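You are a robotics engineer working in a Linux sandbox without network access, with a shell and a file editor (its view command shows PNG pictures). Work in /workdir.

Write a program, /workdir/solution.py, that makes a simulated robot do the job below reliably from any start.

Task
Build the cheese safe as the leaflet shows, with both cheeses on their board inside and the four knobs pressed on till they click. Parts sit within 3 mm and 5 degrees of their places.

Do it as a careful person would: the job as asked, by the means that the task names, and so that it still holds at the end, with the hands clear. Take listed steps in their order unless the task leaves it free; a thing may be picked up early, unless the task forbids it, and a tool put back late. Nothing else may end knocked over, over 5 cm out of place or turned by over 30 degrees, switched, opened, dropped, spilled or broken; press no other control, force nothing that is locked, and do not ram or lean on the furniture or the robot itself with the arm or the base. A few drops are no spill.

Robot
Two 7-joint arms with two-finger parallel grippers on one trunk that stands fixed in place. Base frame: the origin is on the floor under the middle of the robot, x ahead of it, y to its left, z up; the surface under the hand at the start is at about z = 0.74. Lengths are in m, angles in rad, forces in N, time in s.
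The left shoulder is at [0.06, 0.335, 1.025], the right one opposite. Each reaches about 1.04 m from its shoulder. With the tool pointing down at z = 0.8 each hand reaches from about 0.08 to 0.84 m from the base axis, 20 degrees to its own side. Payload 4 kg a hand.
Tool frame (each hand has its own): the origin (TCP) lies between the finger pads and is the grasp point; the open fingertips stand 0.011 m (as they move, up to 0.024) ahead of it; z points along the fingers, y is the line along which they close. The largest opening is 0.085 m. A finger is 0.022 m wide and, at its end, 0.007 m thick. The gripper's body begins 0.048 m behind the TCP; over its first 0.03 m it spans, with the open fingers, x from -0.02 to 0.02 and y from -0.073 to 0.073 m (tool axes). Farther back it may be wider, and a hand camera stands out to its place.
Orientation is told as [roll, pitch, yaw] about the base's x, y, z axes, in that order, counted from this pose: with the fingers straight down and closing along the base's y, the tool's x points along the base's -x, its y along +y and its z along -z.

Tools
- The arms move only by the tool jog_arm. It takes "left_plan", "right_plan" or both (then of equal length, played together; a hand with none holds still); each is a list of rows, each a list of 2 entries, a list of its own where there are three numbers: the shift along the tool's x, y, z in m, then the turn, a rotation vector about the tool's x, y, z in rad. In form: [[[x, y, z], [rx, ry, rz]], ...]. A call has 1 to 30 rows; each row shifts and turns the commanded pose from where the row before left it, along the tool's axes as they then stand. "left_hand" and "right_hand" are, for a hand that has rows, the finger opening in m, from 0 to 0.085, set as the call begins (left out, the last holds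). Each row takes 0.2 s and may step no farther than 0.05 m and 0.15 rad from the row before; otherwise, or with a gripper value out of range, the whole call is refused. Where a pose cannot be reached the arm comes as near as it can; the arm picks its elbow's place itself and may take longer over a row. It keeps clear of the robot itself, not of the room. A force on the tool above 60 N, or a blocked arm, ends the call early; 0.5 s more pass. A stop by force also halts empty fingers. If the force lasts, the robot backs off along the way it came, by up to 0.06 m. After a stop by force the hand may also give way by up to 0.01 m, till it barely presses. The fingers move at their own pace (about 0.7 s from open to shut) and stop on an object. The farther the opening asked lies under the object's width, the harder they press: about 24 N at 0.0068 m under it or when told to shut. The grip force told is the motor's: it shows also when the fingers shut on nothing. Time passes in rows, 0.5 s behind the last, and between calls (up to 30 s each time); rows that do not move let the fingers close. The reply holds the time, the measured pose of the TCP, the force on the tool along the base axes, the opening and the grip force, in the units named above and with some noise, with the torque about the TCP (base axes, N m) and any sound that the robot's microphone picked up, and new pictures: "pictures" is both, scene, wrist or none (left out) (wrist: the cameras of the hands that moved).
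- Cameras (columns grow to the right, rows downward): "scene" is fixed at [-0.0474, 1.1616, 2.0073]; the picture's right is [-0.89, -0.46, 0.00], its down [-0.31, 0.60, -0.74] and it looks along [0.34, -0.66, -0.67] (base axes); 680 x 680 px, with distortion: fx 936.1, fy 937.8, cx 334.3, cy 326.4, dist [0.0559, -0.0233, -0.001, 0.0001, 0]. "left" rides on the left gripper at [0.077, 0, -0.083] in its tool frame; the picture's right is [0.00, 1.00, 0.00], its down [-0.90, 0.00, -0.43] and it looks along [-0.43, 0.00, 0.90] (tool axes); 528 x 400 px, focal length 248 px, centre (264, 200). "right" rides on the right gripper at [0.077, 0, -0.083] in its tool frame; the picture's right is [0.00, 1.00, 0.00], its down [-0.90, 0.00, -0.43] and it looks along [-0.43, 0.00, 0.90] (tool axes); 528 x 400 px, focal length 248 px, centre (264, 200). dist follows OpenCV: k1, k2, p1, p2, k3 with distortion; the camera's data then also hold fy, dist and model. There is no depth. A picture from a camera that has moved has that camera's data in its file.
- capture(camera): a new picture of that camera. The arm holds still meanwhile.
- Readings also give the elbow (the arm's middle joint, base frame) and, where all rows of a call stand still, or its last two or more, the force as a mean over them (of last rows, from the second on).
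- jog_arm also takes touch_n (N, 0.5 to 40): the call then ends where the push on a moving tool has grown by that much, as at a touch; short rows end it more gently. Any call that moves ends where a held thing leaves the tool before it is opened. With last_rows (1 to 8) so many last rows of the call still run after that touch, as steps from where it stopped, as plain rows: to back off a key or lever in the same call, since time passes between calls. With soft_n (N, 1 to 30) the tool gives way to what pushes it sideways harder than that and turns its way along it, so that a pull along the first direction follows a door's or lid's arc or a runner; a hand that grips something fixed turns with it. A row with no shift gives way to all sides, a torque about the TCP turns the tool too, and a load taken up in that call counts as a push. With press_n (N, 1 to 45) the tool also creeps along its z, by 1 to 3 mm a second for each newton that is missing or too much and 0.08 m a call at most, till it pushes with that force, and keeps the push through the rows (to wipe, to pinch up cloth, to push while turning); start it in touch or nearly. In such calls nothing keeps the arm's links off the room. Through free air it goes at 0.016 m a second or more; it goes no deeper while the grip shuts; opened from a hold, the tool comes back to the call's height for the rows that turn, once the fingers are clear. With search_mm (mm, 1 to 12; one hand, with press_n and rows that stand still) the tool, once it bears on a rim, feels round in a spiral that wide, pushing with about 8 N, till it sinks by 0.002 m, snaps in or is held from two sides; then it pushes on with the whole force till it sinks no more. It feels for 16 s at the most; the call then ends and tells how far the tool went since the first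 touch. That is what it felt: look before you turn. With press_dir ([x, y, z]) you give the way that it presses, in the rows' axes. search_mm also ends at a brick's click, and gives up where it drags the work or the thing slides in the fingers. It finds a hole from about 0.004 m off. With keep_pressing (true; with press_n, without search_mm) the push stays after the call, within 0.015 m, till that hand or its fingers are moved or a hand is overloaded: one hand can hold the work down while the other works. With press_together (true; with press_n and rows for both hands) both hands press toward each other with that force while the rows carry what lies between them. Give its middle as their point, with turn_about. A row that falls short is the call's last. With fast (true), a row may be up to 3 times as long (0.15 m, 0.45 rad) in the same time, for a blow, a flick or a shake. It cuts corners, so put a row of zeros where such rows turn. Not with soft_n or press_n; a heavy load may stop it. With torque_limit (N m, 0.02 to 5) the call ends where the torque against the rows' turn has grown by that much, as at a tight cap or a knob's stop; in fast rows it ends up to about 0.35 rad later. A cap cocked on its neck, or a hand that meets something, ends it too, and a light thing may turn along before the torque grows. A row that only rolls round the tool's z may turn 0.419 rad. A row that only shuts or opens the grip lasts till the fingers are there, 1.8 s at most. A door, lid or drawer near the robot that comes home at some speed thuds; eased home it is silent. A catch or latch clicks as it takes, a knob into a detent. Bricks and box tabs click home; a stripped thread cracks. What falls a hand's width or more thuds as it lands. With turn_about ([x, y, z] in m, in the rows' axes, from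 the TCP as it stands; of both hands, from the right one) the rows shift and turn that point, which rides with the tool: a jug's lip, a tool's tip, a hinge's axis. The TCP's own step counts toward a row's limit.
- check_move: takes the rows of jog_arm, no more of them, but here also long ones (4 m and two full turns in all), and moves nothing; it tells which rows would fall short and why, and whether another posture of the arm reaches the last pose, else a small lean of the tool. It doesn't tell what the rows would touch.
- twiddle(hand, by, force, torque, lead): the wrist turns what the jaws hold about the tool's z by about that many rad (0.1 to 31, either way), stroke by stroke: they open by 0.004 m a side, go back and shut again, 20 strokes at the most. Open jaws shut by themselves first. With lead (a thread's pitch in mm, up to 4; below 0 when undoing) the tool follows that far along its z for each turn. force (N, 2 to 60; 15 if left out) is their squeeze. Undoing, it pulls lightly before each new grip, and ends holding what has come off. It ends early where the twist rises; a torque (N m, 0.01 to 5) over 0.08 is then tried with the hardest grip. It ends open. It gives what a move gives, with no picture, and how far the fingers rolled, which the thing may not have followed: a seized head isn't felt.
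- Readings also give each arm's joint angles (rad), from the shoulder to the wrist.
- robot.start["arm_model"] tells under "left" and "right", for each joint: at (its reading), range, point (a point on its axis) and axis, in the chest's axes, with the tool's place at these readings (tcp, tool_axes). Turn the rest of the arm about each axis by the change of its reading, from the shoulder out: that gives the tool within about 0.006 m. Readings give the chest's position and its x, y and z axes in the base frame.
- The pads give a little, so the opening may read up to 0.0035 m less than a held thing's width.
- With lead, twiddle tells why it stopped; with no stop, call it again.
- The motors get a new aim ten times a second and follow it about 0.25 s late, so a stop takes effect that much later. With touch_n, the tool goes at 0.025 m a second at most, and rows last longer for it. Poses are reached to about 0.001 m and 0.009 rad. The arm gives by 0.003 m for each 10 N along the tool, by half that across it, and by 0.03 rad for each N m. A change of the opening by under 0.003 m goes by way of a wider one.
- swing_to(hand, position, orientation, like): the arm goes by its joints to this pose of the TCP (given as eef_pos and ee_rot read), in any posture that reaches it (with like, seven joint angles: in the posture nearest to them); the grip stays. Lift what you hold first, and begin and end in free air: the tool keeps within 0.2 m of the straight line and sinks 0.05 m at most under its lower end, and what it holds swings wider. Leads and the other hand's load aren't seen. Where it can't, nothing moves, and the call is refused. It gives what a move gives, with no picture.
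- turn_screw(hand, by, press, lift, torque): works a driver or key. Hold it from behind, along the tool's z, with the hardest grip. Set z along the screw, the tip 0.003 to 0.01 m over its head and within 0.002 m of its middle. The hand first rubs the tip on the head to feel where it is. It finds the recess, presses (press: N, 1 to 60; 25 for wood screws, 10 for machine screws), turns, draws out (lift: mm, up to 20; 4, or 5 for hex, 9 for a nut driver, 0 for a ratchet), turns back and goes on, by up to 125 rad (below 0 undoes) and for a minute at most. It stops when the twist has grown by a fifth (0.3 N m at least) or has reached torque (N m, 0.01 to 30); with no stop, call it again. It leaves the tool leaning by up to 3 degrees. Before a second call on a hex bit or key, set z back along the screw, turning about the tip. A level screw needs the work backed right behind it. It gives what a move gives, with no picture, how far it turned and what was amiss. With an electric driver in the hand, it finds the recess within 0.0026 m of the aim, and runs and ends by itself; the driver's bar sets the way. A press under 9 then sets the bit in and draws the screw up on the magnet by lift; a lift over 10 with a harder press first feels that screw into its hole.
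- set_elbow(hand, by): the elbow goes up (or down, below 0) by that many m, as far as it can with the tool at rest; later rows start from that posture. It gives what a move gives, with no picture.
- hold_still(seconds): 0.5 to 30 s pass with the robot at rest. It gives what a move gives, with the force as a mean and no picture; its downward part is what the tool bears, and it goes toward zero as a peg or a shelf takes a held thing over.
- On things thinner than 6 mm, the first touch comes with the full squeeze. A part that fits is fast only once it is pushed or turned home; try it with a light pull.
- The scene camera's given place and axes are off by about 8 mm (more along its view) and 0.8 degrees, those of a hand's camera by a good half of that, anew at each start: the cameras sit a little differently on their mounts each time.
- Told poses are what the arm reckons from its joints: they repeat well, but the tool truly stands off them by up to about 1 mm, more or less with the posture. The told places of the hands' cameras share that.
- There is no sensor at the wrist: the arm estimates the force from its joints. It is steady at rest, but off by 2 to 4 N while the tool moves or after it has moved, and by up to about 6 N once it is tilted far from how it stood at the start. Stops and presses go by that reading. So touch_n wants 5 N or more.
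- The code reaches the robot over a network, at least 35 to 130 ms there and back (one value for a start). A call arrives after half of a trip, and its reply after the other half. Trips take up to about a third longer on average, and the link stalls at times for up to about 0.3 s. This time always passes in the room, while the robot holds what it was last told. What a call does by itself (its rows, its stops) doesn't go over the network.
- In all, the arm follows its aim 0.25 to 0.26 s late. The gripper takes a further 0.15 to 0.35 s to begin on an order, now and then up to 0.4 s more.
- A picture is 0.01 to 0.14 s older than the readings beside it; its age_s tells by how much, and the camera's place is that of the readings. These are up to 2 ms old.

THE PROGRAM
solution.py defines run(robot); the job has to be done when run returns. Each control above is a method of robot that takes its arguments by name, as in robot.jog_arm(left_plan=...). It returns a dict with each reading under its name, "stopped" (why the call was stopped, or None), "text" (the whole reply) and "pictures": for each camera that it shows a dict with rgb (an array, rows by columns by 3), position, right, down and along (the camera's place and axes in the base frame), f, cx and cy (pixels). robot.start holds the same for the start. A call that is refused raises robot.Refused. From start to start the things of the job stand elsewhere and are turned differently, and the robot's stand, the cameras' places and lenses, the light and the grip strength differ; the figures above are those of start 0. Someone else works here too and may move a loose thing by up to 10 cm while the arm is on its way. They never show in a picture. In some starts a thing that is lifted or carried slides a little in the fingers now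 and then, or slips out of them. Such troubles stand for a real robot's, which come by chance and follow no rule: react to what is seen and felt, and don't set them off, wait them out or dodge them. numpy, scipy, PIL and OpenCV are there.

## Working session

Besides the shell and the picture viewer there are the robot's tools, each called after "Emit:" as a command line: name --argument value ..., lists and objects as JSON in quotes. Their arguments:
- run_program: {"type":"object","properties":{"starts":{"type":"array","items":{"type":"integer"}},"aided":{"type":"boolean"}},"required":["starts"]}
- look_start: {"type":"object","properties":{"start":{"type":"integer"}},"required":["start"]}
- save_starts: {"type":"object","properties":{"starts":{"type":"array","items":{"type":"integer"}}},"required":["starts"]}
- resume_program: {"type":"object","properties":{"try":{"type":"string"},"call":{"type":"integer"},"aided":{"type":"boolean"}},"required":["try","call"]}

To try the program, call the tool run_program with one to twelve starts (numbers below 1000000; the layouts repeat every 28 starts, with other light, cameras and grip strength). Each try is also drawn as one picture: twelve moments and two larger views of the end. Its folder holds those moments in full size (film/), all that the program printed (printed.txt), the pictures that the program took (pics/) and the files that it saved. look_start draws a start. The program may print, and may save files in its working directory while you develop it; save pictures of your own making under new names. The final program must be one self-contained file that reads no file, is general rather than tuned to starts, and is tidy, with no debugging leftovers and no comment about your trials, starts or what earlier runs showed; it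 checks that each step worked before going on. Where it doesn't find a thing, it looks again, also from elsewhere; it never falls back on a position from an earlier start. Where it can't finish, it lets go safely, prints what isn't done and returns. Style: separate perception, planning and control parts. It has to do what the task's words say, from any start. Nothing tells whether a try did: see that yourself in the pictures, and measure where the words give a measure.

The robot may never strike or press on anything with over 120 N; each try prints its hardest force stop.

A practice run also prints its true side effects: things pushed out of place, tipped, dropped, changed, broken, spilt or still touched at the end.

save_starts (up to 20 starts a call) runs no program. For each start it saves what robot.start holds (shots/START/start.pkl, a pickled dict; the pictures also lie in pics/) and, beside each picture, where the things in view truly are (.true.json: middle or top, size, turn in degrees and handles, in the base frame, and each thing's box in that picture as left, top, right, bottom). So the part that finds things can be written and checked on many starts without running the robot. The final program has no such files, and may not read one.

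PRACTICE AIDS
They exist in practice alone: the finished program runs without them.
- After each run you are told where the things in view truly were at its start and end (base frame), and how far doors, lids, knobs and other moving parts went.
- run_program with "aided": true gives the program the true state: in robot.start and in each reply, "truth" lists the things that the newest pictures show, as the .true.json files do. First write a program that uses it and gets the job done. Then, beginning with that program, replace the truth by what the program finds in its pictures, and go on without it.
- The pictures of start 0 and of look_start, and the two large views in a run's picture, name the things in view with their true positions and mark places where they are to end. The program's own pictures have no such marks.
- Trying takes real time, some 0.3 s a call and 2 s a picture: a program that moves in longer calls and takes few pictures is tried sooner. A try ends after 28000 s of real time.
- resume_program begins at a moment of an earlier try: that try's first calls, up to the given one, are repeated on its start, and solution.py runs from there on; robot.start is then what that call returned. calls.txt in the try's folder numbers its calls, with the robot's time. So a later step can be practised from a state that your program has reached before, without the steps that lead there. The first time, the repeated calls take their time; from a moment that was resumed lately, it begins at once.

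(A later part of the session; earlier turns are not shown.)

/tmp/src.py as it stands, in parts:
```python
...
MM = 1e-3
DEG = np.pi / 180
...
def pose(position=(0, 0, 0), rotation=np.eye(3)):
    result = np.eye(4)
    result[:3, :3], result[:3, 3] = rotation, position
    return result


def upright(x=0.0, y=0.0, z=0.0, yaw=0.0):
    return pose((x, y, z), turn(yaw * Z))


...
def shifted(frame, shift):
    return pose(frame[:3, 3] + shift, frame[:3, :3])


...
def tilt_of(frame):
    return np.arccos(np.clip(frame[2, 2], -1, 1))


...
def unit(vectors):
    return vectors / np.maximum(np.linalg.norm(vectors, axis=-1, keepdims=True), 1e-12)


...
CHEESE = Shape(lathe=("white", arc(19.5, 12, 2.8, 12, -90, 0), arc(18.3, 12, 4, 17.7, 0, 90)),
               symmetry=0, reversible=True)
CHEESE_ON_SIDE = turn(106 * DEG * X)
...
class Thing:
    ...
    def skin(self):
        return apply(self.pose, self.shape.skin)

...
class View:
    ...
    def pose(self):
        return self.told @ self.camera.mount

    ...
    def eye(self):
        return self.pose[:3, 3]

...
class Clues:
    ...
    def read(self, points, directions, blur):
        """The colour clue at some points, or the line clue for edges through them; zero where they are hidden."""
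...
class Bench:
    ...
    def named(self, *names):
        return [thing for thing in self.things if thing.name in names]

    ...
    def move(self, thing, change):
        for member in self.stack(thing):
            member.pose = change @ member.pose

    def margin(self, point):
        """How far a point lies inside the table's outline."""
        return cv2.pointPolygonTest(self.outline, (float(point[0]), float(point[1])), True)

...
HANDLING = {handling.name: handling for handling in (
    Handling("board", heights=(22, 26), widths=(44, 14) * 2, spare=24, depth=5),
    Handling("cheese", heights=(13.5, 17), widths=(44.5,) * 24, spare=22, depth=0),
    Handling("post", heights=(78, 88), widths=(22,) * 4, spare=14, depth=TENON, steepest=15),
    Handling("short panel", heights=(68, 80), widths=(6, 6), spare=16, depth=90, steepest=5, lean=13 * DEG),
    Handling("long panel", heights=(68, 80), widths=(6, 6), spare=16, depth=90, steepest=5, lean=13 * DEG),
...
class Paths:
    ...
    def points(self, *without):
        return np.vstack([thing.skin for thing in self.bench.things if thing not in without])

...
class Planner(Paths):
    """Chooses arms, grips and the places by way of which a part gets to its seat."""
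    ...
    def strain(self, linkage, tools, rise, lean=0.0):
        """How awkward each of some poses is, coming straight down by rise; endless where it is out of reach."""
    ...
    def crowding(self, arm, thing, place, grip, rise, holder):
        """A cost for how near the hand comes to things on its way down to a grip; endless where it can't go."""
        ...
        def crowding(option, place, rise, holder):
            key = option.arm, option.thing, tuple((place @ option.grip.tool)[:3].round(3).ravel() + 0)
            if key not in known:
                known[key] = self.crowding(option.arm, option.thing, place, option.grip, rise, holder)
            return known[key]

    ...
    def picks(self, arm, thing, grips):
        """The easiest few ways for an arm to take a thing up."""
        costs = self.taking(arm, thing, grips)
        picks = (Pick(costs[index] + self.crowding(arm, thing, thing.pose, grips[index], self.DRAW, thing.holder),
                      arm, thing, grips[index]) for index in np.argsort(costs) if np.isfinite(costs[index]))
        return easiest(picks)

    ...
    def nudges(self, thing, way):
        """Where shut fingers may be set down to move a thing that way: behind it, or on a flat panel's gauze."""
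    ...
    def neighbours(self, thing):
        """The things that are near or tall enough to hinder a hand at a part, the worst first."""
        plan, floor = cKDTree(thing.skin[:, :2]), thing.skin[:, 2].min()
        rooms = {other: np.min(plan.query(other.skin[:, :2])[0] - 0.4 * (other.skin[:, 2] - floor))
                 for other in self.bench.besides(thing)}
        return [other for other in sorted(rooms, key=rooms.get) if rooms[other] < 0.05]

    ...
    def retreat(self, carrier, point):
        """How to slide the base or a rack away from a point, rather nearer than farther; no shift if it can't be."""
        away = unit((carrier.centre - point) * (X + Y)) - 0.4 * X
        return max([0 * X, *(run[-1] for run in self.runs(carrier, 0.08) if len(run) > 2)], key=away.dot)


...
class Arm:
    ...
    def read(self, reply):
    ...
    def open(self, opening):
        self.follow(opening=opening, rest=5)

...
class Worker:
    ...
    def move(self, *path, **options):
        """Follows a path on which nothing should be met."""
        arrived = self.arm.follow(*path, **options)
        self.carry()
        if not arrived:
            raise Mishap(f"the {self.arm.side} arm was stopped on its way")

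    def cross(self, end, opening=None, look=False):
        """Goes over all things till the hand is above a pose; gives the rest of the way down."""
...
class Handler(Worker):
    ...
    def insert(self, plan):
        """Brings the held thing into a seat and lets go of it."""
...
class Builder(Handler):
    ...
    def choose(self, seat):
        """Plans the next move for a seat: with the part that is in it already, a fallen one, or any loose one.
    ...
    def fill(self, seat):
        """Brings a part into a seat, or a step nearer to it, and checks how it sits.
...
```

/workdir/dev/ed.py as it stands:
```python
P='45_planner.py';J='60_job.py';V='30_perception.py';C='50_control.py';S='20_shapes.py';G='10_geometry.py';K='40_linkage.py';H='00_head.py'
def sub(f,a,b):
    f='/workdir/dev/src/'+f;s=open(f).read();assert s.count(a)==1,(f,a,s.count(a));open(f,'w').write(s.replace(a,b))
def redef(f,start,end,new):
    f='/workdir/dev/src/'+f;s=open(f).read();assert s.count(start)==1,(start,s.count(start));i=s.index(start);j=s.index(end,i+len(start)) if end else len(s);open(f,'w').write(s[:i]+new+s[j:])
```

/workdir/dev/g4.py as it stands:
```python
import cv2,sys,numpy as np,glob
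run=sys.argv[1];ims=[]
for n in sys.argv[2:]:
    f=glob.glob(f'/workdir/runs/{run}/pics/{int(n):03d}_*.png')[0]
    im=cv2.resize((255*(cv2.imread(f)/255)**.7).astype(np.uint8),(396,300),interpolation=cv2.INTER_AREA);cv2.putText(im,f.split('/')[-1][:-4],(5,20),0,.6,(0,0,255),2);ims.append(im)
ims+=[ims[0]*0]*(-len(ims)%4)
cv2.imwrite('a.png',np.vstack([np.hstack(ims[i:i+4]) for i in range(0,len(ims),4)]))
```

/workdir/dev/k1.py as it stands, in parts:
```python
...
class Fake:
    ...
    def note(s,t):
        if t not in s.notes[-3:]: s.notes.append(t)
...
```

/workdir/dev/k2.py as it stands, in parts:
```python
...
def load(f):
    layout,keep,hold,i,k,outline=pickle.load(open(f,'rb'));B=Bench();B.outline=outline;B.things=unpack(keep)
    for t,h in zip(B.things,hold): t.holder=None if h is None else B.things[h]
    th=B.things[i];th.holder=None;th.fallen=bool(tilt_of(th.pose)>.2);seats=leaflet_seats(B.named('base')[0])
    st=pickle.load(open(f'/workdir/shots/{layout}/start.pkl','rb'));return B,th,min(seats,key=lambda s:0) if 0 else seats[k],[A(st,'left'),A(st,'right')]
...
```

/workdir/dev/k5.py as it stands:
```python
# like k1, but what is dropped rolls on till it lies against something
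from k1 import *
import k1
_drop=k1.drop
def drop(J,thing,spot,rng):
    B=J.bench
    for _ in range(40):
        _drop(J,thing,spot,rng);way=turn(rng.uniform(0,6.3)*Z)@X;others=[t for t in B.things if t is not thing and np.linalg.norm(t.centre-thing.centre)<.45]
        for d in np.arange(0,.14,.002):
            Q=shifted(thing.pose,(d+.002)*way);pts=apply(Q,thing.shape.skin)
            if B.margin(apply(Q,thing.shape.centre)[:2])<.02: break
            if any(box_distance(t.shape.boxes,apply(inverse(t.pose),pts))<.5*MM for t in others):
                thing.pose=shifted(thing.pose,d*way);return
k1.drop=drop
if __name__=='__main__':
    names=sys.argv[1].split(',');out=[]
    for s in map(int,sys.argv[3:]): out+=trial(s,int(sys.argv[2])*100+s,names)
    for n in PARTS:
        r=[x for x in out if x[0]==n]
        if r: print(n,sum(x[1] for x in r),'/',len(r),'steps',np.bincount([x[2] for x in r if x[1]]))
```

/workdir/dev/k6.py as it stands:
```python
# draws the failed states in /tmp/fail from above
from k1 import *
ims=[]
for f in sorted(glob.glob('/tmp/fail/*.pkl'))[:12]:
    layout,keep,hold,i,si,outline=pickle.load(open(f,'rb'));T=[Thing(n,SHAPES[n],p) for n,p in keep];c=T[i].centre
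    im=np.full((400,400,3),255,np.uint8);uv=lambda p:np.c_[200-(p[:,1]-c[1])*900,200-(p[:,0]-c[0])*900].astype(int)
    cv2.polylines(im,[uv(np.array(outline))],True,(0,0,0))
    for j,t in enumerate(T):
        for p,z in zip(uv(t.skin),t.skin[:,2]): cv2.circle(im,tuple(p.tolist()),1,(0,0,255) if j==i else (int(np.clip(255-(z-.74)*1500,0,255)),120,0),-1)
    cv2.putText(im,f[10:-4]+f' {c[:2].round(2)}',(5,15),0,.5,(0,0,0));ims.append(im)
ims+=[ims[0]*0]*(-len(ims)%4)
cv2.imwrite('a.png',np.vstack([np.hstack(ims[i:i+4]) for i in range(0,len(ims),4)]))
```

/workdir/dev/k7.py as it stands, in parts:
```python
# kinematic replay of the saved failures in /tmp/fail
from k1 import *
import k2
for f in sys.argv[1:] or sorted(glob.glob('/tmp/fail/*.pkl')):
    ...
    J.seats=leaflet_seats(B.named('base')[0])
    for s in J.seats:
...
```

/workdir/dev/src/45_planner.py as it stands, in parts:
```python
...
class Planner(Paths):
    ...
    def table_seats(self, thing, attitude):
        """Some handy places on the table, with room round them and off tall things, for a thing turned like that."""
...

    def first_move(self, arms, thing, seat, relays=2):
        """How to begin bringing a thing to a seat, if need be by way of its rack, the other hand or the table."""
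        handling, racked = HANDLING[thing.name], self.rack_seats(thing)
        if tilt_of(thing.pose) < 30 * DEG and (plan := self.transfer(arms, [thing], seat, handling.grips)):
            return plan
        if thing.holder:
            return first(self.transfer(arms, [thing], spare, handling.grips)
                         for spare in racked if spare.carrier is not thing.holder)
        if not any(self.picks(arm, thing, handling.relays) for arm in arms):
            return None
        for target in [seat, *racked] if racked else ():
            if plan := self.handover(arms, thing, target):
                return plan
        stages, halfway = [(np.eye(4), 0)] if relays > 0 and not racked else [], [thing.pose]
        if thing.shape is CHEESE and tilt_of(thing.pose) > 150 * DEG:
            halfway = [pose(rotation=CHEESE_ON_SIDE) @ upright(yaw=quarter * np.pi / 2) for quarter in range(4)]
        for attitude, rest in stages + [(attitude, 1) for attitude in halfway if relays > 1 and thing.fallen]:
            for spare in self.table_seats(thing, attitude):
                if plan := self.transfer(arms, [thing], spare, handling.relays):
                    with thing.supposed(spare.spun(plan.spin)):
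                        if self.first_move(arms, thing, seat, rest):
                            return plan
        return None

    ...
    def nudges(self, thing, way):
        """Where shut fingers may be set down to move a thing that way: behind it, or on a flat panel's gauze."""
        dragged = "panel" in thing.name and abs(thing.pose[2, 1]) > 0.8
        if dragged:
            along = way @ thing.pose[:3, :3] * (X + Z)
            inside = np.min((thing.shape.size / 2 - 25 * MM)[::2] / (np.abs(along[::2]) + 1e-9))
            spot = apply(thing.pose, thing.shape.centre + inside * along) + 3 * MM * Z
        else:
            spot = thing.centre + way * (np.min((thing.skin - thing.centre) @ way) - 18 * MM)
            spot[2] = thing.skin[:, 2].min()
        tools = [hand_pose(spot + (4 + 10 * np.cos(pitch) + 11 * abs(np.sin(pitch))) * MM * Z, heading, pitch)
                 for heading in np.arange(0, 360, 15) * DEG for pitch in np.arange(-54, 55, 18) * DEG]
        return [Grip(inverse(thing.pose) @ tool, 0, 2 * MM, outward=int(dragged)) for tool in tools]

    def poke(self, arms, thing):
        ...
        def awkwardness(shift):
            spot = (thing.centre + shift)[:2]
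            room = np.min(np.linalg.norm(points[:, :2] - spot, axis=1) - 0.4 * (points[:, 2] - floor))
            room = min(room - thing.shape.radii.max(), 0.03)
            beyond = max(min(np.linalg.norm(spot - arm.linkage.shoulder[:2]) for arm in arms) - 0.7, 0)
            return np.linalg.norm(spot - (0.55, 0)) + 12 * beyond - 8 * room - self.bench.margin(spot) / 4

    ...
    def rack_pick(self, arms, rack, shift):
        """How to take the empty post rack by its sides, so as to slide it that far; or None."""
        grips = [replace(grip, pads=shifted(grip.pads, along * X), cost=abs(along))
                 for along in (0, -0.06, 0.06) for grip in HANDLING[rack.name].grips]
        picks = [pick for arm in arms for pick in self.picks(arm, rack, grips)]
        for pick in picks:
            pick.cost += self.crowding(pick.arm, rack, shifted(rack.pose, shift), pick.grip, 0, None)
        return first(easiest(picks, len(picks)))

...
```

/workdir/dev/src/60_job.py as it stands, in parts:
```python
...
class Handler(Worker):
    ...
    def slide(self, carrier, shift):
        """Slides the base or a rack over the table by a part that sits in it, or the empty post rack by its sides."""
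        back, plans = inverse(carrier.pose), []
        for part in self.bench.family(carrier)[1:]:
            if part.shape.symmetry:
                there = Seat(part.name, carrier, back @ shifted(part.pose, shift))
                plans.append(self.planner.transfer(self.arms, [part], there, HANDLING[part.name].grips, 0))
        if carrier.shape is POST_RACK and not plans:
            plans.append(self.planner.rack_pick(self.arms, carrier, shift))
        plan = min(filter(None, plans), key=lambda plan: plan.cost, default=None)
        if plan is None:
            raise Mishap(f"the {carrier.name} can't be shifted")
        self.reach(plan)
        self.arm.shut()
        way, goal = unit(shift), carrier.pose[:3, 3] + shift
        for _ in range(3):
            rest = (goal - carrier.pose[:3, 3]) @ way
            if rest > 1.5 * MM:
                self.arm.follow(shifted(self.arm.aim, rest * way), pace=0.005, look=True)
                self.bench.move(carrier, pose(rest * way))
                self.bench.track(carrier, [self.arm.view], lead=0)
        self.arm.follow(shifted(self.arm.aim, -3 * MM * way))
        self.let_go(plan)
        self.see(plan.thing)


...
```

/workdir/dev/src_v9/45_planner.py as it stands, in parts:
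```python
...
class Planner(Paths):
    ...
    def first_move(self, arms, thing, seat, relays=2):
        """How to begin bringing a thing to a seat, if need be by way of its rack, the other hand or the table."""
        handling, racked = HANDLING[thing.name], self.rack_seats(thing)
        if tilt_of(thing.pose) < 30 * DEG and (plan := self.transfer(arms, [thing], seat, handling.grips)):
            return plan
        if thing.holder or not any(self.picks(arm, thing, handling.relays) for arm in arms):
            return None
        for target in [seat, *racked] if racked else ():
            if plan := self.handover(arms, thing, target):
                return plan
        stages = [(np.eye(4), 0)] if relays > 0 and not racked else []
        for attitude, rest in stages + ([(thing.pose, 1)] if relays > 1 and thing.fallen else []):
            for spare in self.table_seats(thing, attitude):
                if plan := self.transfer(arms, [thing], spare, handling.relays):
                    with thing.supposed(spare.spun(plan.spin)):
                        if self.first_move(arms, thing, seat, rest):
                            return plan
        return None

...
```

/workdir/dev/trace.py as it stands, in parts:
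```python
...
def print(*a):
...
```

Emit:
run_program --starts '[43,54,48]'

```text
start 43: the program ran to its end; ended at 558 s after 160 calls; force stops 0; side effects: none; picture: runs/042_start43/film.png
truly, at the start (base frame, m): cheese safe base middle [0.54, -0.134, 0.757], turned 179.0 degrees; corner post middle [0.539, 0.235, 0.811], turned -104.0 degrees; corner post middle [0.527, 0.187, 0.811], turned -104.0 degrees; corner post middle [0.516, 0.138, 0.811], turned -104.0 degrees; corner post middle [0.504, 0.09, 0.811], turned -104.0 degrees; short gauze panel middle [0.704, -0.302, 0.792], turned -88.0 degrees; short gauze panel middle [0.744, -0.3, 0.792], turned -88.0 degrees; long gauze panel middle [0.784, -0.299, 0.792], turned -88.0 degrees; long gauze panel middle [0.824, -0.298, 0.792], turned -88.0 degrees; cheese board middle [0.764, -0.109, 0.758], turned 93.0 degrees; small goat cheese middle [0.566, -0.519, 0.755], turned -94.0 degrees; small goat cheese middle [0.564, -0.33, 0.755], turned -118.0 degrees; cheese safe roof middle [0.691, 0.111, 0.761], turned -107.0 degrees; wooden knob middle [0.865, 0.219, 0.753], turned 35.0 degrees; wooden knob middle [0.572, 0.36, 0.753], turned 81.0 degrees; wooden knob middle [0.562, 0.405, 0.753], turned 151.0 degrees
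truly, at the end (base frame, m): cheese safe base middle [0.54, -0.134, 0.757], turned 179.0 degrees; corner post middle [0.459, -0.188, 0.816], turned -1.0 degrees; corner post middle [0.462, -0.077, 0.816], turned -91.0 degrees; corner post middle [0.621, -0.079, 0.816], turned 179.0 degrees; corner post middle [0.619, -0.191, 0.816], turned 89.0 degrees; short gauze panel middle [0.704, -0.302, 0.792], turned -88.0 degrees; short gauze panel middle [0.744, -0.3, 0.792], turned -88.0 degrees; long gauze panel middle [0.784, -0.299, 0.792], turned -88.0 degrees; long gauze panel middle [0.824, -0.298, 0.792], turned -88.0 degrees; cheese board middle [0.764, -0.109, 0.758], turned 93.0 degrees; small goat cheese middle [0.566, -0.519, 0.755], turned -94.0 degrees; small goat cheese middle [0.564, -0.33, 0.755], turned -118.0 degrees; cheese safe roof middle [0.691, 0.111, 0.761], turned -107.0 degrees; wooden knob middle [0.865, 0.219, 0.753], turned 35.0 degrees; wooden knob middle [0.572, 0.36, 0.753], turned 81.0 degrees; wooden knob middle [0.562, 0.405, 0.753], turned 151.0 degrees
40 the post fell out of the fingers
86 the post needs a closer look
125 shift [-0.057  0.057  0.   ]
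137 moved [-0.055  0.053  0.001] -104
148 back [-0.002  0.003  0.001] -104
148 shift [0.021 0.077 0.   ]
158 stopping: the post rack isn't where it was
160 the cheese safe is built
160 calls 160 real 410 cpu 111

start 54: the program ran to its end; ended at 375 s after 118 calls; force stops 0; side effects: none; picture: runs/042_start54/film.png
truly, at the start (base frame, m): cheese safe base middle [0.629, -0.154, 0.757], turned -178.0 degrees; corner post middle [0.459, 0.173, 0.811], turned -65.0 degrees; corner post middle [0.48, 0.128, 0.811], turned -65.0 degrees; corner post middle [0.502, 0.082, 0.811], turned -65.0 degrees; corner post middle [0.523, 0.037, 0.811], turned -65.0 degrees; short gauze panel middle [0.643, -0.344, 0.792], turned -110.0 degrees; short gauze panel middle [0.68, -0.357, 0.792], turned -110.0 degrees; long gauze panel middle [0.718, -0.371, 0.792], turned -110.0 degrees; long gauze panel middle [0.756, -0.385, 0.792], turned -110.0 degrees; cheese board middle [0.509, -0.411, 0.758], turned -32.0 degrees; small goat cheese middle [0.636, -0.534, 0.755], turned 43.0 degrees; small goat cheese middle [0.919, -0.537, 0.755], turned -139.0 degrees; cheese safe roof middle [0.711, 0.142, 0.761], turned -149.0 degrees; wooden knob middle [0.596, 0.304, 0.753], turned -3.0 degrees; wooden knob middle [0.524, 0.268, 0.753], turned -39.0 degrees; wooden knob middle [0.738, 0.372, 0.753], turned 26.0 degrees
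truly, at the end (base frame, m): cheese safe base middle [0.629, -0.154, 0.757], turned -178.0 degrees; corner post middle [0.711, -0.207, 0.816], turned 92.0 degrees; corner post middle [0.707, -0.095, 0.816], turned -178.0 degrees; corner post middle [0.548, -0.1, 0.816], turned -89.0 degrees; corner post middle [0.551, -0.212, 0.816], turned 2.0 degrees; short gauze panel middle [0.643, -0.344, 0.792], turned -110.0 degrees; short gauze panel middle [0.68, -0.357, 0.792], turned -110.0 degrees; long gauze panel middle [0.718, -0.371, 0.792], turned -110.0 degrees; long gauze panel middle [0.756, -0.385, 0.792], turned -110.0 degrees; cheese board middle [0.509, -0.411, 0.758], turned -32.0 degrees; small goat cheese middle [0.636, -0.534, 0.755], turned 43.0 degrees; small goat cheese middle [0.919, -0.537, 0.755], turned -139.0 degrees; cheese safe roof middle [0.711, 0.142, 0.761], turned -149.0 degrees; wooden knob middle [0.596, 0.304, 0.753], turned -3.0 degrees; wooden knob middle [0.524, 0.268, 0.753], turned -39.0 degrees; wooden knob middle [0.738, 0.372, 0.753], turned 26.0 degrees
74 shift [0.061 0.035 0.   ]
86 moved [ 0.06   0.032 -0.001] 115
97 back [ 0.003  0.003 -0.001] 115
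97 shift [-0.   -0.07  0.  ]
107 moved [ 0.001 -0.066 -0.   ] 115
116 back [ 0.001 -0.002 -0.001] 114
118 the cheese safe is built
118 calls 118 real 263 cpu 47

start 48: the program ran to its end; ended at 345 s after 113 calls; force stops 0; side effects: none; picture: runs/042_start48/film.png
truly, at the start (base frame, m): cheese safe base middle [0.6, -0.193, 0.757], turned -62.0 degrees; corner post middle [0.469, 0.157, 0.811], turned -89.0 degrees; corner post middle [0.47, 0.107, 0.811], turned -89.0 degrees; corner post middle [0.471, 0.057, 0.811], turned -89.0 degrees; corner post middle [0.471, 0.007, 0.811], turned -89.0 degrees; short gauze panel middle [0.571, -0.474, 0.792], turned -75.0 degrees; short gauze panel middle [0.609, -0.464, 0.792], turned -75.0 degrees; long gauze panel middle [0.648, -0.454, 0.792], turned -75.0 degrees; long gauze panel middle [0.687, -0.444, 0.792], turned -75.0 degrees; cheese board middle [0.475, -0.564, 0.758], turned 92.0 degrees; small goat cheese middle [0.712, -0.612, 0.755], turned -73.0 degrees; small goat cheese middle [0.611, -0.688, 0.755], turned 35.0 degrees; cheese safe roof middle [0.593, 0.077, 0.761], turned -93.0 degrees; wooden knob middle [0.841, 0.304, 0.753], turned -89.0 degrees; wooden knob middle [0.779, 0.102, 0.753], turned -40.0 degrees; wooden knob middle [0.843, 0.117, 0.753], turned 100.0 degrees
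truly, at the end (base frame, m): cheese safe base middle [0.6, -0.193, 0.757], turned -62.0 degrees; corner post middle [0.686, -0.237, 0.816], turned 118.0 degrees; corner post middle [0.611, -0.097, 0.816], turned -152.0 degrees; corner post middle [0.513, -0.149, 0.816], turned -62.0 degrees; corner post middle [0.588, -0.29, 0.816], turned 28.0 degrees; short gauze panel middle [0.571, -0.474, 0.792], turned -75.0 degrees; short gauze panel middle [0.609, -0.464, 0.792], turned -75.0 degrees; long gauze panel middle [0.648, -0.454, 0.792], turned -75.0 degrees; long gauze panel middle [0.687, -0.444, 0.792], turned -75.0 degrees; cheese board middle [0.475, -0.564, 0.758], turned 92.0 degrees; small goat cheese middle [0.712, -0.612, 0.755], turned -73.0 degrees; small goat cheese middle [0.611, -0.688, 0.755], turned 35.0 degrees; cheese safe roof middle [0.593, 0.077, 0.761], turned -93.0 degrees; wooden knob middle [0.841, 0.304, 0.753], turned -89.0 degrees; wooden knob middle [0.779, 0.102, 0.753], turned -40.0 degrees; wooden knob middle [0.843, 0.117, 0.753], turned 100.0 degrees
73 shift [0.   0.08 0.  ]
82 moved [0.001 0.077 0.   ] 90
92 back [-0.001  0.004 -0.   ] 90
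92 shift [-0.057 -0.057  0.   ]
101 moved [-0.054 -0.054  0.   ] 90
111 back [-0.002 -0.003  0.   ] 90
113 the cheese safe is built
113 calls 113 real 274 cpu 59
```

```bash
cd /workdir/dev; tail -32 ../runs/042_start43/notes.txt | cut -c1-170 | sed 's/ q3 [-0-9.]*//'; ls ../runs/042_start43/pics/*.png | tail -6; python g4.py 042_start43 $(ls ../runs/042_start43/pics/*.png | tail -4 | xargs -n1 basename | cut -c1-3); cat /tmp/a1.txt | cut -c1-200
```

```text
     fit post rack+0 v1 0.53/72 d[0.8 1.1 0.4] r[ 0.  0. -2.]
     fit post rack+0 v1 0.53/72 d[-0.4  1.   0.8] r[ 0. -1. -2.]
146 jog r t525 r2 p[0.519, 0.1667, 0.7677] F[-0.3, -0.4, 1.4] w0.05 g34.0   
147 jog r t527 r5 p[0.519, 0.1665, 0.7676] F[-1.4, 1.1, 0.6] w0.0644 g0.1 _hand=0.064  
148 jog r t528 r4 p[0.519, 0.1663, 0.823] F[-1.8, -0.7, 2.3] w0.0644 g0.0 wrist  
     fit post rack+0 v1 0.58/108 d[-2.9 -3.6  0.4] r[ 0.  1. -3.]
     fit post rack+0 v1 0.60/108 d[-2.9 -3.7  0.5] r[-0.  1. -4.]
MISHAP back [-0.002  0.003  0.001] -104
MISHAP shift [0.021 0.077 0.   ]
VIA slide post rack [0.021 0.077 0.   ]
149 jog r t531 r5 p[0.5194, 0.1664, 0.931] F[-0.2, -0.2, 0.1] w0.0644 g0.1 _hand=0.064  
150 jog r t536 r4 p[0.5188, 0.1661, 0.8111] F[-0.5, -0.7, 0.8] w0.0644 g0.1 uch_n=12 wrist  
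     fit post rack+0 v1 0.57/108 d[ 0.2 -0.1  0.6] r[ 0.  0. -2.]
     fit post rack+0 v1 0.57/108 d[ 0.2 -0.2  0.6] r[ 0.  0. -2.]
151 jog r t537 r1 p[0.5194, 0.167, 0.7917] F[0.1, -1.8, 1.6] w0.0644 g0.1   
152 jog r t539 r2 p[0.5189, 0.1665, 0.7674] F[0.9, -0.4, -0.2] w0.0644 g0.1 uch_n=10 wrist  
     fit post rack+0 v1 0.57/75 d[0.4 0.8 0.4] r[0. 0. 6.]
     fit post rack+0 v1 0.56/75 d[0.4 0.7 0.3] r[0. 0. 5.]
153 jog r t540 r2 p[0.5204, 0.1665, 0.7663] F[-0.1, -2.4, -0.2] w0.0644 g0.0   
154 jog r t542 r6 p[0.5205, 0.1665, 0.7676] F[0.1, -1.4, 2.6] w0.05 g33.2 _hand=0  
155 jog r t546 r18 p[0.5355, 0.2282, 0.7673] F[0.9, -1.4, 1.2] w0.05 g33.7 wrist  ['right hand out of reach, approached as far as the arm can: row 15 (row 15: joi
     fit post rack+0 v1 0.34/79 d[ 0.5 -0.3  0.6] r[-0. -1. -3.]
     fit post rack+0 v1 0.29/81 d[ 1.6 -0.1 -0. ] r[-0. -1. -3.]
156 jog r t547 r2 p[0.5352, 0.2262, 0.7672] F[-1.4, -0.8, 2.4] w0.05 g33.7   
157 jog r t549 r5 p[0.5358, 0.226, 0.7669] F[0.9, 1.5, 0.5] w0.0644 g0.1 _hand=0.064  
158 jog r t551 r4 p[0.5357, 0.2263, 0.8225] F[-0.2, 0.2, 0.2] w0.0644 g0.1 wrist  
     fit post rack+0 v1 0.32/108 d[ 3.8 -1.   0.3] r[ 0.  1. -2.]
     fit post rack+0 v1 0.33/108 d[ 3.9 -1.   0.2] r[ 0.  0. -4.]
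MISHAP stopping: the post rack isn't where it was
159 jog r t553 r9 p[0.5346, 0.2257, 0.99] F[0.7, -0.1, -0.5] w0.0644 g0.1   
160 swi r t558 r0 p[0.3596, -0.5598, 1.0801] F[-0.6, 0.5, 1.0] w0.0644 g0.0   
MISHAP the cheese safe is built
../runs/042_start43/pics/177_right.png
../runs/042_start43/pics/180_right.png
../runs/042_start43/pics/182_right.png
../runs/042_start43/pics/184_right.png
../runs/042_start43/pics/188_right.png
../runs/042_start43/pics/191_right.png
6 1006 knob [0.91 0.09] yaw 79 t83 OK ['+', '+'] ['HIT jog knob'] 16s
7 1007 knob [ 0.53 -0.19] yaw -106 t83 FAIL ['no knob can be brought to its place'] [] 149s
```

View /workdir/dev/a.png

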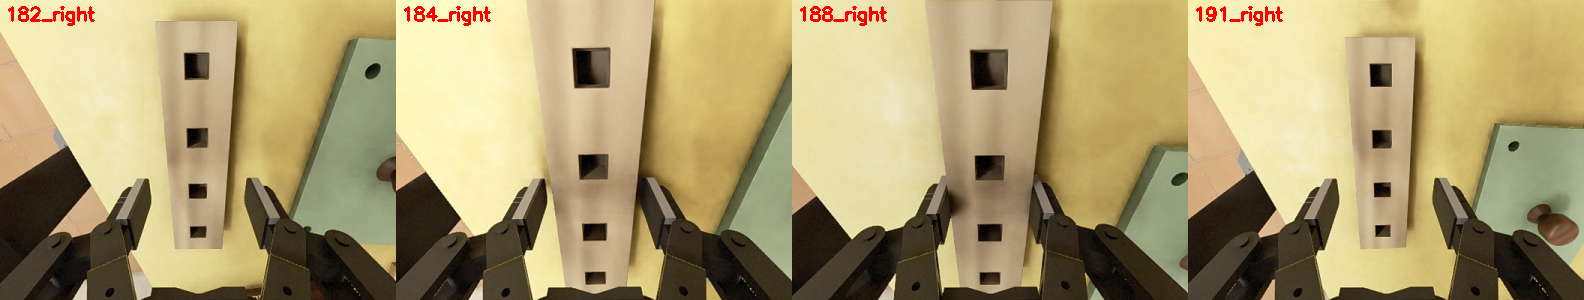

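```bash
cd /workdir/dev; cat > e1.py <<'E'
from ed import *
sub(P,'''        picks = [pick for arm in arms for pick in self.picks(arm, rack, grips)]
        for pick in picks:
            pick.cost += self.crowding(pick.arm, rack, shifted(rack.pose, shift), pick.grip, 0, None)
''','''        there, picks = shifted(rack.pose, shift), [pick for arm in arms for pick in self.picks(arm, rack, grips)]
        for pick in picks:
            pick.cost += self.strain(pick.arm.linkage, there @ pick.grip.tool, self.DRAW)
            pick.cost += self.crowding(pick.arm, rack, there, pick.grip, 0, None)
''')
sub(J,'''            rest = (goal - carrier.pose[:3, 3]) @ way
''','''            rest, start = (goal - carrier.pose[:3, 3]) @ way, self.arm.tool
''')
sub(J,'''                self.bench.move(carrier, pose(rest * way))
''','''                self.bench.move(carrier, pose((self.arm.tool - start)[:3, 3] @ way * way))
''')
E
python e1.py; python lint.py; awk 'length>120' src/*.py; sleep 420; cat /tmp/a1.txt | cut -c1-200; python k6.py
```

```text
unused ['_']
undefined set()
6 1006 knob [0.91 0.09] yaw 79 t83 OK ['+', '+'] ['HIT jog knob'] 16s
7 1007 knob [ 0.53 -0.19] yaw -106 t83 FAIL ['no knob can be brought to its place'] [] 149s
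```

View /workdir/dev/a.png

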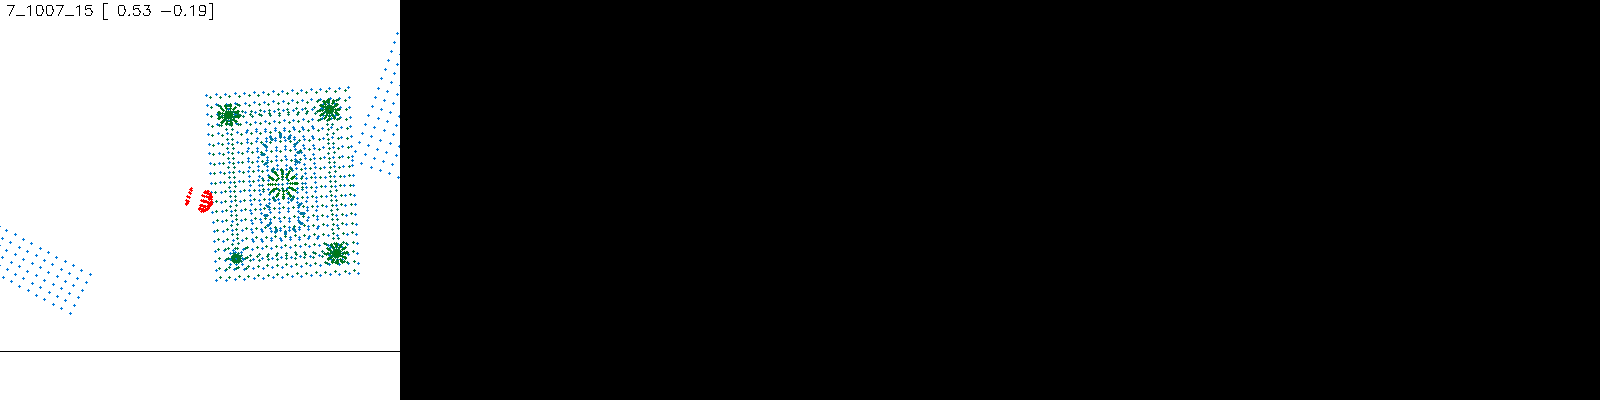

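```bash
cd /workdir/dev; export OMP_NUM_THREADS=1; pgrep -f k5.py; cat /tmp/a1.txt | cut -c1-200; cat > /tmp/d2.py <<'E'
import sys;sys.path.insert(0,'/workdir/dev')
from k1 import *
import k2
B,k,seat,arms=k2.load(sys.argv[1]);P=Planner(B);base=B.named('base')[0]
print([(o.name) for o in P.neighbours(k)])
ang=lambda r:round(np.degrees(np.arctan2(r[0][1],r[0][0])))
print('base runs',[(ang(r),len(r)) for r in P.runs(base,.08)],P.retreat(base,k.centre))
runs=P.runs(k,.12,5);print([(ang(r),len(r)) for r in runs])
t0=time.time()
for r in runs[::1]:
    way=unit(r[0]);n=[len(P.picks(a,k,P.nudges(k,way))) for a in arms]
    if any(n): print(ang(r),n,end='; ')
print(time.time()-t0);print([len(P.picks(a,k,HANDLING['knob'].relays)) for a in arms])
E
python /tmp/d2.py /tmp/fail/7_1007_15.pkl; timeout 400 python k7.py /tmp/fail/7_1007_15.pkl | cut -c1-500
```

```text
16948
16952
6 1006 knob [0.91 0.09] yaw 79 t83 OK ['+', '+'] ['HIT jog knob'] 16s
7 1007 knob [ 0.53 -0.19] yaw -106 t83 FAIL ['no knob can be brought to its place'] [] 149s
['roof', 'long panel', 'base', 'post', 'short panel', 'knob', 'post', 'board', 'cheese', 'short panel', 'cheese']
base runs [(0, 1), (180, 3)] [-3.0000000e-02  3.6739404e-18  0.0000000e+00]
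[(0, 2), (5, 12), (10, 12), (15, 12), (20, 12), (25, 12), (30, 12), (35, 12), (40, 12), (45, 12), (50, 12), (55, 12), (60, 12), (65, 12), (70, 12), (75, 12), (80, 12), (85, 12), (90, 12), (95, 12), (100, 12), (105, 12), (110, 12), (115, 12), (120, 12), (125, 12), (130, 12), (135, 12), (140, 12), (145, 12), (150, 12), (155, 12), (160, 12), (165, 12), (170, 12), (175, 12), (180, 12), (-175, 1), (-5, 1)]
0 [1, 1]; -175 [1, 1]; -5 [7, 6]; 50.34803104400635
[0, 0]
7_1007_15.pkl FAIL [('slide', 'base', array([-0.03,  0.  ,  0.  ])), 'no knob can be brought to its place'] [] 155s
```

```bash
cd /workdir/dev; pkill -f k5.py; export OMP_NUM_THREADS=1; cat > e1.py <<'E'
from ed import *
sub(P,'''        """Where shut fingers may be set down to move a thing that way: behind it, or on a flat panel's gauze."""''','''        """Where shut fingers may be set down to move a thing that way.

        That is on a flat panel's gauze, and else behind the thing, a little toward its more open side.
        """''')
sub(P,'''            spot[2] = thing.skin[:, 2].min()
''','''            spot[2] = thing.skin[:, 2].min()
            side, offsets = np.cross(Z, way), spot - self.points(thing)
            spot += np.copysign(5 * MM, side @ offsets[np.linalg.norm(offsets, axis=1).argmin()]) * side
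''')
E
python e1.py; python lint.py; awk 'length>120' src/*.py; (timeout 400 python k7.py /tmp/fail/7_1007_15.pkl | cut -c1-500 & timeout 400 python k4.py 041_start304 4 2>/dev/null; wait)
```

```text
unused ['_']
undefined set()
  poke ('knob', array([ 0.565, -0.015,  0.751]), 'right') [0.07 0.1  0.  ]
  bring ('knob', array([0.634, 0.083, 0.751]), 'left') (None, False, np.float64(1.91))
7_1007_15.pkl OK [('poke', 'knob', array([-0.12,  0.  ,  0.  ])), ('bring', 'knob', ''), 'the knob needs a closer look', ('bring', 'knob', ''), ('bring', 'knob', '')] [] 58s
  bring ('knob', array([0.65 , 0.04 , 0.754]), 'right') ('base', False, np.float64(0.17))
```

```bash
cd /workdir/dev; export OMP_NUM_THREADS=1; cat > e1.py <<'E'
from ed import *
sub(P,''' + 12 * beyond - 8 * room - self.bench.margin(spot) / 4''',''' + 12 * beyond - 8 * room - 2 * min(self.bench.margin(spot), 0.1)''')
E
python e1.py; python lint.py; awk 'length>120' src/*.py; mkdir -p /tmp/oldfail; mv /tmp/fail/* /tmp/oldfail/; nohup timeout 1500 python k5.py "cheese,post,short panel,long panel" 11 0 2 4 6 8 10 > /tmp/a1.txt 2>&1 &
nohup timeout 1500 python k5.py "cheese,post,short panel,long panel" 11 15 17 19 21 23 25 > /tmp/a2.txt 2>&1 & sleep 570; cat /tmp/a1.txt /tmp/a2.txt | cut -c1-230
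```

```text
unused ['_']
undefined set()
0 1100 short panel Traceback (most recent call last):
  File "/workdir/dev/k1.py", line 85, in trial
    plan=J.choose(seat);saved=[(t,t.pose.copy(),t.holder) for t in B.things];th=plan.thing;dropped=seat.name in names and rng.random()<rate
  File "/tmp/src.py", line 2642, in choose
    raise Mishap(f"no {seat.name} can be brought to its place", max(parts, key=lambda part: part.fallen))
lib.Mishap: no short panel can be brought to its place

2 1102 cheese [ 0.51 -0.28] yaw 92 t106 OK ['the cheese needs a closer look', '+', '+'] ['RELABEL'] 12s
2 1102 cheese [ 0.68 -0.55] yaw -41 t180 OK ['+'] ['RELABEL'] 9s
4 1104 cheese [ 0.61 -0.43] yaw 26 t106 OK ['+', '+'] ['RELABEL'] 16s
4 1104 cheese [ 0.55 -0.19] yaw 140 t180 OK ['the cheese needs a closer look', '+', '+'] ['HIT jog panel rack'] 14s
6 1106 cheese [ 0.56 -0.27] yaw -6 t180 OK ['+'] ['RELABEL'] 4s
8 1108 long panel [ 0.8  -0.27] yaw 159 t90 OK ["the long panel can't be put in", '+'] ['HIT jog long panel'] 4s
15 1115 cheese [ 0.64 -0.24] yaw 150 t180 OK ['+'] ['RELABEL'] 9s
15 1115 short panel Traceback (most recent call last):
  File "/workdir/dev/k1.py", line 85, in trial
    plan=J.choose(seat);saved=[(t,t.pose.copy(),t.holder) for t in B.things];th=plan.thing;dropped=seat.name in names and rng.random()<rate
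  File "/tmp/src.py", line 2642, in choose
    raise Mishap(f"no {seat.name} can be brought to its place", max(parts, key=lambda part: part.fallen))
lib.Mishap: no short panel can be brought to its place

17 1117 cheese [ 0.69 -0.29] yaw -72 t106 OK ['+', '+'] ['RELABEL'] 20s
17 1117 post [ 0.63 -0.09] yaw -10 t90 OK ['the post needs a closer look'] ['SHORT'] 1s
19 1119 cheese [ 0.68 -0.22] yaw 120 t180 OK ['+'] ['RELABEL'] 23s
```

```bash
cd /workdir/dev; export OMP_NUM_THREADS=1; pkill -f k5.py; cat /tmp/a1.txt /tmp/a2.txt | grep -v '^ \|^lib\|^$' | tail -n +1 | grep -v RELABEL | cut -c1-200; cat > e1.py <<'E'
from ed import *
sub(P,'''    def first_move(self, arms, thing, seat, relays=2):''','''    def first_move(self, arms, thing, seat, relays=3):''')
redef(P,'''        stages, halfway = [(np.eye(4), 0)]''','''            for spare in self.table_seats(thing, attitude):''','''        stages = [(np.eye(4), 0)] if relays > 0 and not racked else []
        overturned = int(thing.shape is CHEESE and tilt_of(thing.pose) > 150 * DEG)
        if overturned and relays > 1:
            stages += [(pose(rotation=CHEESE_ON_SIDE) @ upright(yaw=quarter * np.pi / 2), 1) for quarter in range(4)]
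        if thing.fallen and relays > 1 + overturned:
            stages.append((thing.pose, 1 + overturned))
        for attitude, rest in stages:
''')
E
python e1.py; python lint.py; awk 'length>120' src/*.py; grep -n "def first_move" -A30 src/45_planner.py
python - <<'E'
s=open('k1.py').read()
s=s.replace("            plan=J.choose(seat);saved=","            for q in J.seats[:J.seats.index(seat)]:\n                if not q.done: R.note('REDO '+q.name);J.fill(q)\n            plan=J.choose(seat);saved=")
open('k1.py','w').write(s)
E
nohup timeout 1500 python k5.py "cheese,post,short panel,long panel" 11 0 2 6 12 > /tmp/a1.txt 2>&1 &
nohup timeout 1500 python k5.py "cheese,post,short panel,long panel" 11 15 17 19 27 > /tmp/a2.txt 2>&1 & sleep 500; cat /tmp/a1.txt /tmp/a2.txt | cut -c1-230
```

```text
0 1100 short panel Traceback (most recent call last):
4 1104 cheese [ 0.55 -0.19] yaw 140 t180 OK ['the cheese needs a closer look', '+', '+'] ['HIT jog panel rack'] 14s
8 1108 long panel [ 0.8  -0.27] yaw 159 t90 OK ["the long panel can't be put in", '+'] ['HIT jog long panel'] 4s
15 1115 short panel Traceback (most recent call last):
17 1117 post [ 0.63 -0.09] yaw -10 t90 OK ['the post needs a closer look'] ['SHORT'] 1s
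21 1121 short panel Traceback (most recent call last):
25 1125 post [ 0.47 -0.  ] yaw -48 t90 OK ['the post needs a closer look'] ['SHORT'] 2s
unused ['_']
undefined set()
521:    def first_move(self, arms, thing, seat, relays=3):
522-        """How to begin bringing a thing to a seat, if need be by way of its rack, the other hand or the table."""
523-        handling, racked = HANDLING[thing.name], self.rack_seats(thing)
524-        if tilt_of(thing.pose) < 30 * DEG and (plan := self.transfer(arms, [thing], seat, handling.grips)):
525-            return plan
526-        if thing.holder:
527-            return first(self.transfer(arms, [thing], spare, handling.grips)
528-                         for spare in racked if spare.carrier is not thing.holder)
529-        if not any(self.picks(arm, thing, handling.relays) for arm in arms):
530-            return None
531-        for target in [seat, *racked] if racked else ():
532-            if plan := self.handover(arms, thing, target):
533-                return plan
534-        stages = [(np.eye(4), 0)] if relays > 0 and not racked else []
535-        overturned = int(thing.shape is CHEESE and tilt_of(thing.pose) > 150 * DEG)
536-        if overturned and relays > 1:
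537-            stages += [(pose(rotation=CHEESE_ON_SIDE) @ upright(yaw=quarter * np.pi / 2), 1) for quarter in range(4)]
538-        if thing.fallen and relays > 1 + overturned:
539-            stages.append((thing.pose, 1 + overturned))
540-        for attitude, rest in stages:
541-            for spare in self.table_seats(thing, attitude):
542-                if plan := self.transfer(arms, [thing], spare, handling.relays):
543-                    with thing.supposed(spare.spun(plan.spin)):
544-                        if self.first_move(arms, thing, seat, rest):
545-                            return plan
546-        return None
547-
548-    def rescue(self, arms, thing, seat):
549-        """The first move for a thing that lies about, whichever way up it is best regarded; or None.
550-
551-        A cheese is left upside down only where it can't be turned over.
0 1100 short panel [ 0.49 -0.36] yaw 76 t90 OK ['+'] ['REDO post', 'SHORT'] 3s
2 1102 cheese [ 0.51 -0.28] yaw 92 t106 OK ['the cheese needs a closer look', '+', '+'] ['RELABEL'] 12s
6 1106 cheese [ 0.56 -0.27] yaw -6 t180 OK ['+'] ['RELABEL'] 3s
cheese 8 / 8 steps [0 1 3 2 2]
post 16 / 16 steps [ 0 12  4]
short panel 8 / 8 steps [0 8]
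long panel 8 / 8 steps [0 8]
15 1115 post [0.57 0.16] yaw 89 t90 OK ['the post needs a closer look'] ['REDO post'] 4s
17 1117 cheese [ 0.69 -0.29] yaw -72 t106 OK ['+', '+'] ['RELABEL'] 19s
17 1117 post [ 0.63 -0.09] yaw -10 t90 OK ['the post needs a closer look'] ['SHORT'] 1s
27 1127 cheese [ 0.5  -0.28] yaw 0 t106 OK ['+', '+'] ['RELABEL'] 6s
cheese 8 / 8 steps [0 0 3 2 3]
post 16 / 16 steps [ 0 14  2]
short panel 8 / 8 steps [0 6 2]
long panel 8 / 8 steps [0 8]
```

```bash
pkill -f k5.py; cd /workdir; cat dev/build.sh; dev/build.sh final; rm -rf dev/src_v13; cp -r dev/src dev/src_v13; wc -l solution.py; cd dev; python lint.py; awk 'length>120' src/*.py; cd ..; python -c "import ast;ast.parse(open('solution.py').read());print('ok')"; grep -n -i "trace\|fault\|debug\|truth\|open(" solution.py | head -20; ls
```

```text
#!/bin/bash
# build.sh            -> dev build with tracing;  build.sh RUN UPTO -> dev build that replays;  build.sh final
cd /workdir
cat dev/src/*.py > solution.py
if [ "$1" != final ]; then
  R=""; while [ -n "$1" ]; do R="$R('$1', $2), "; shift 2; done; echo "_RESUME = [$R]" >> solution.py
  echo "_FAULTS = ${FAULTS:-{\}}" >> solution.py
  cat dev/trace.py >> solution.py
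fi
python -c "import ast;ast.parse(open('solution.py').read())" && wc -l solution.py
2738 solution.py
2738 solution.py
unused ['_']
undefined set()
ok
680:        self.random = np.random.default_rng(0)
1784:        return min(options, key=lambda option: option[0], default=(0, None))[1]
1825:        _, thing.pose, plan = min(plans, key=lambda entry: entry[0], default=(0, thing.pose, None))
1920:            least = min((plan.cost for plan in plans if plan), default=np.inf)
2065:    def open(self, opening):
2317:        pick.arm.open(pick.grip.opening)
2345:            taker.open(plan.grip.opening)
2349:        giver.open(plan.giver.grip.opening)
2479:        self.arm.open(pick.grip.opening)
2532:        plan = min(filter(None, plans), key=lambda plan: plan.cost, default=None)
2581:            self.homes.setdefault(carrier, carrier.centre)
dev
pics
runs
shots
solution.py
start0
```

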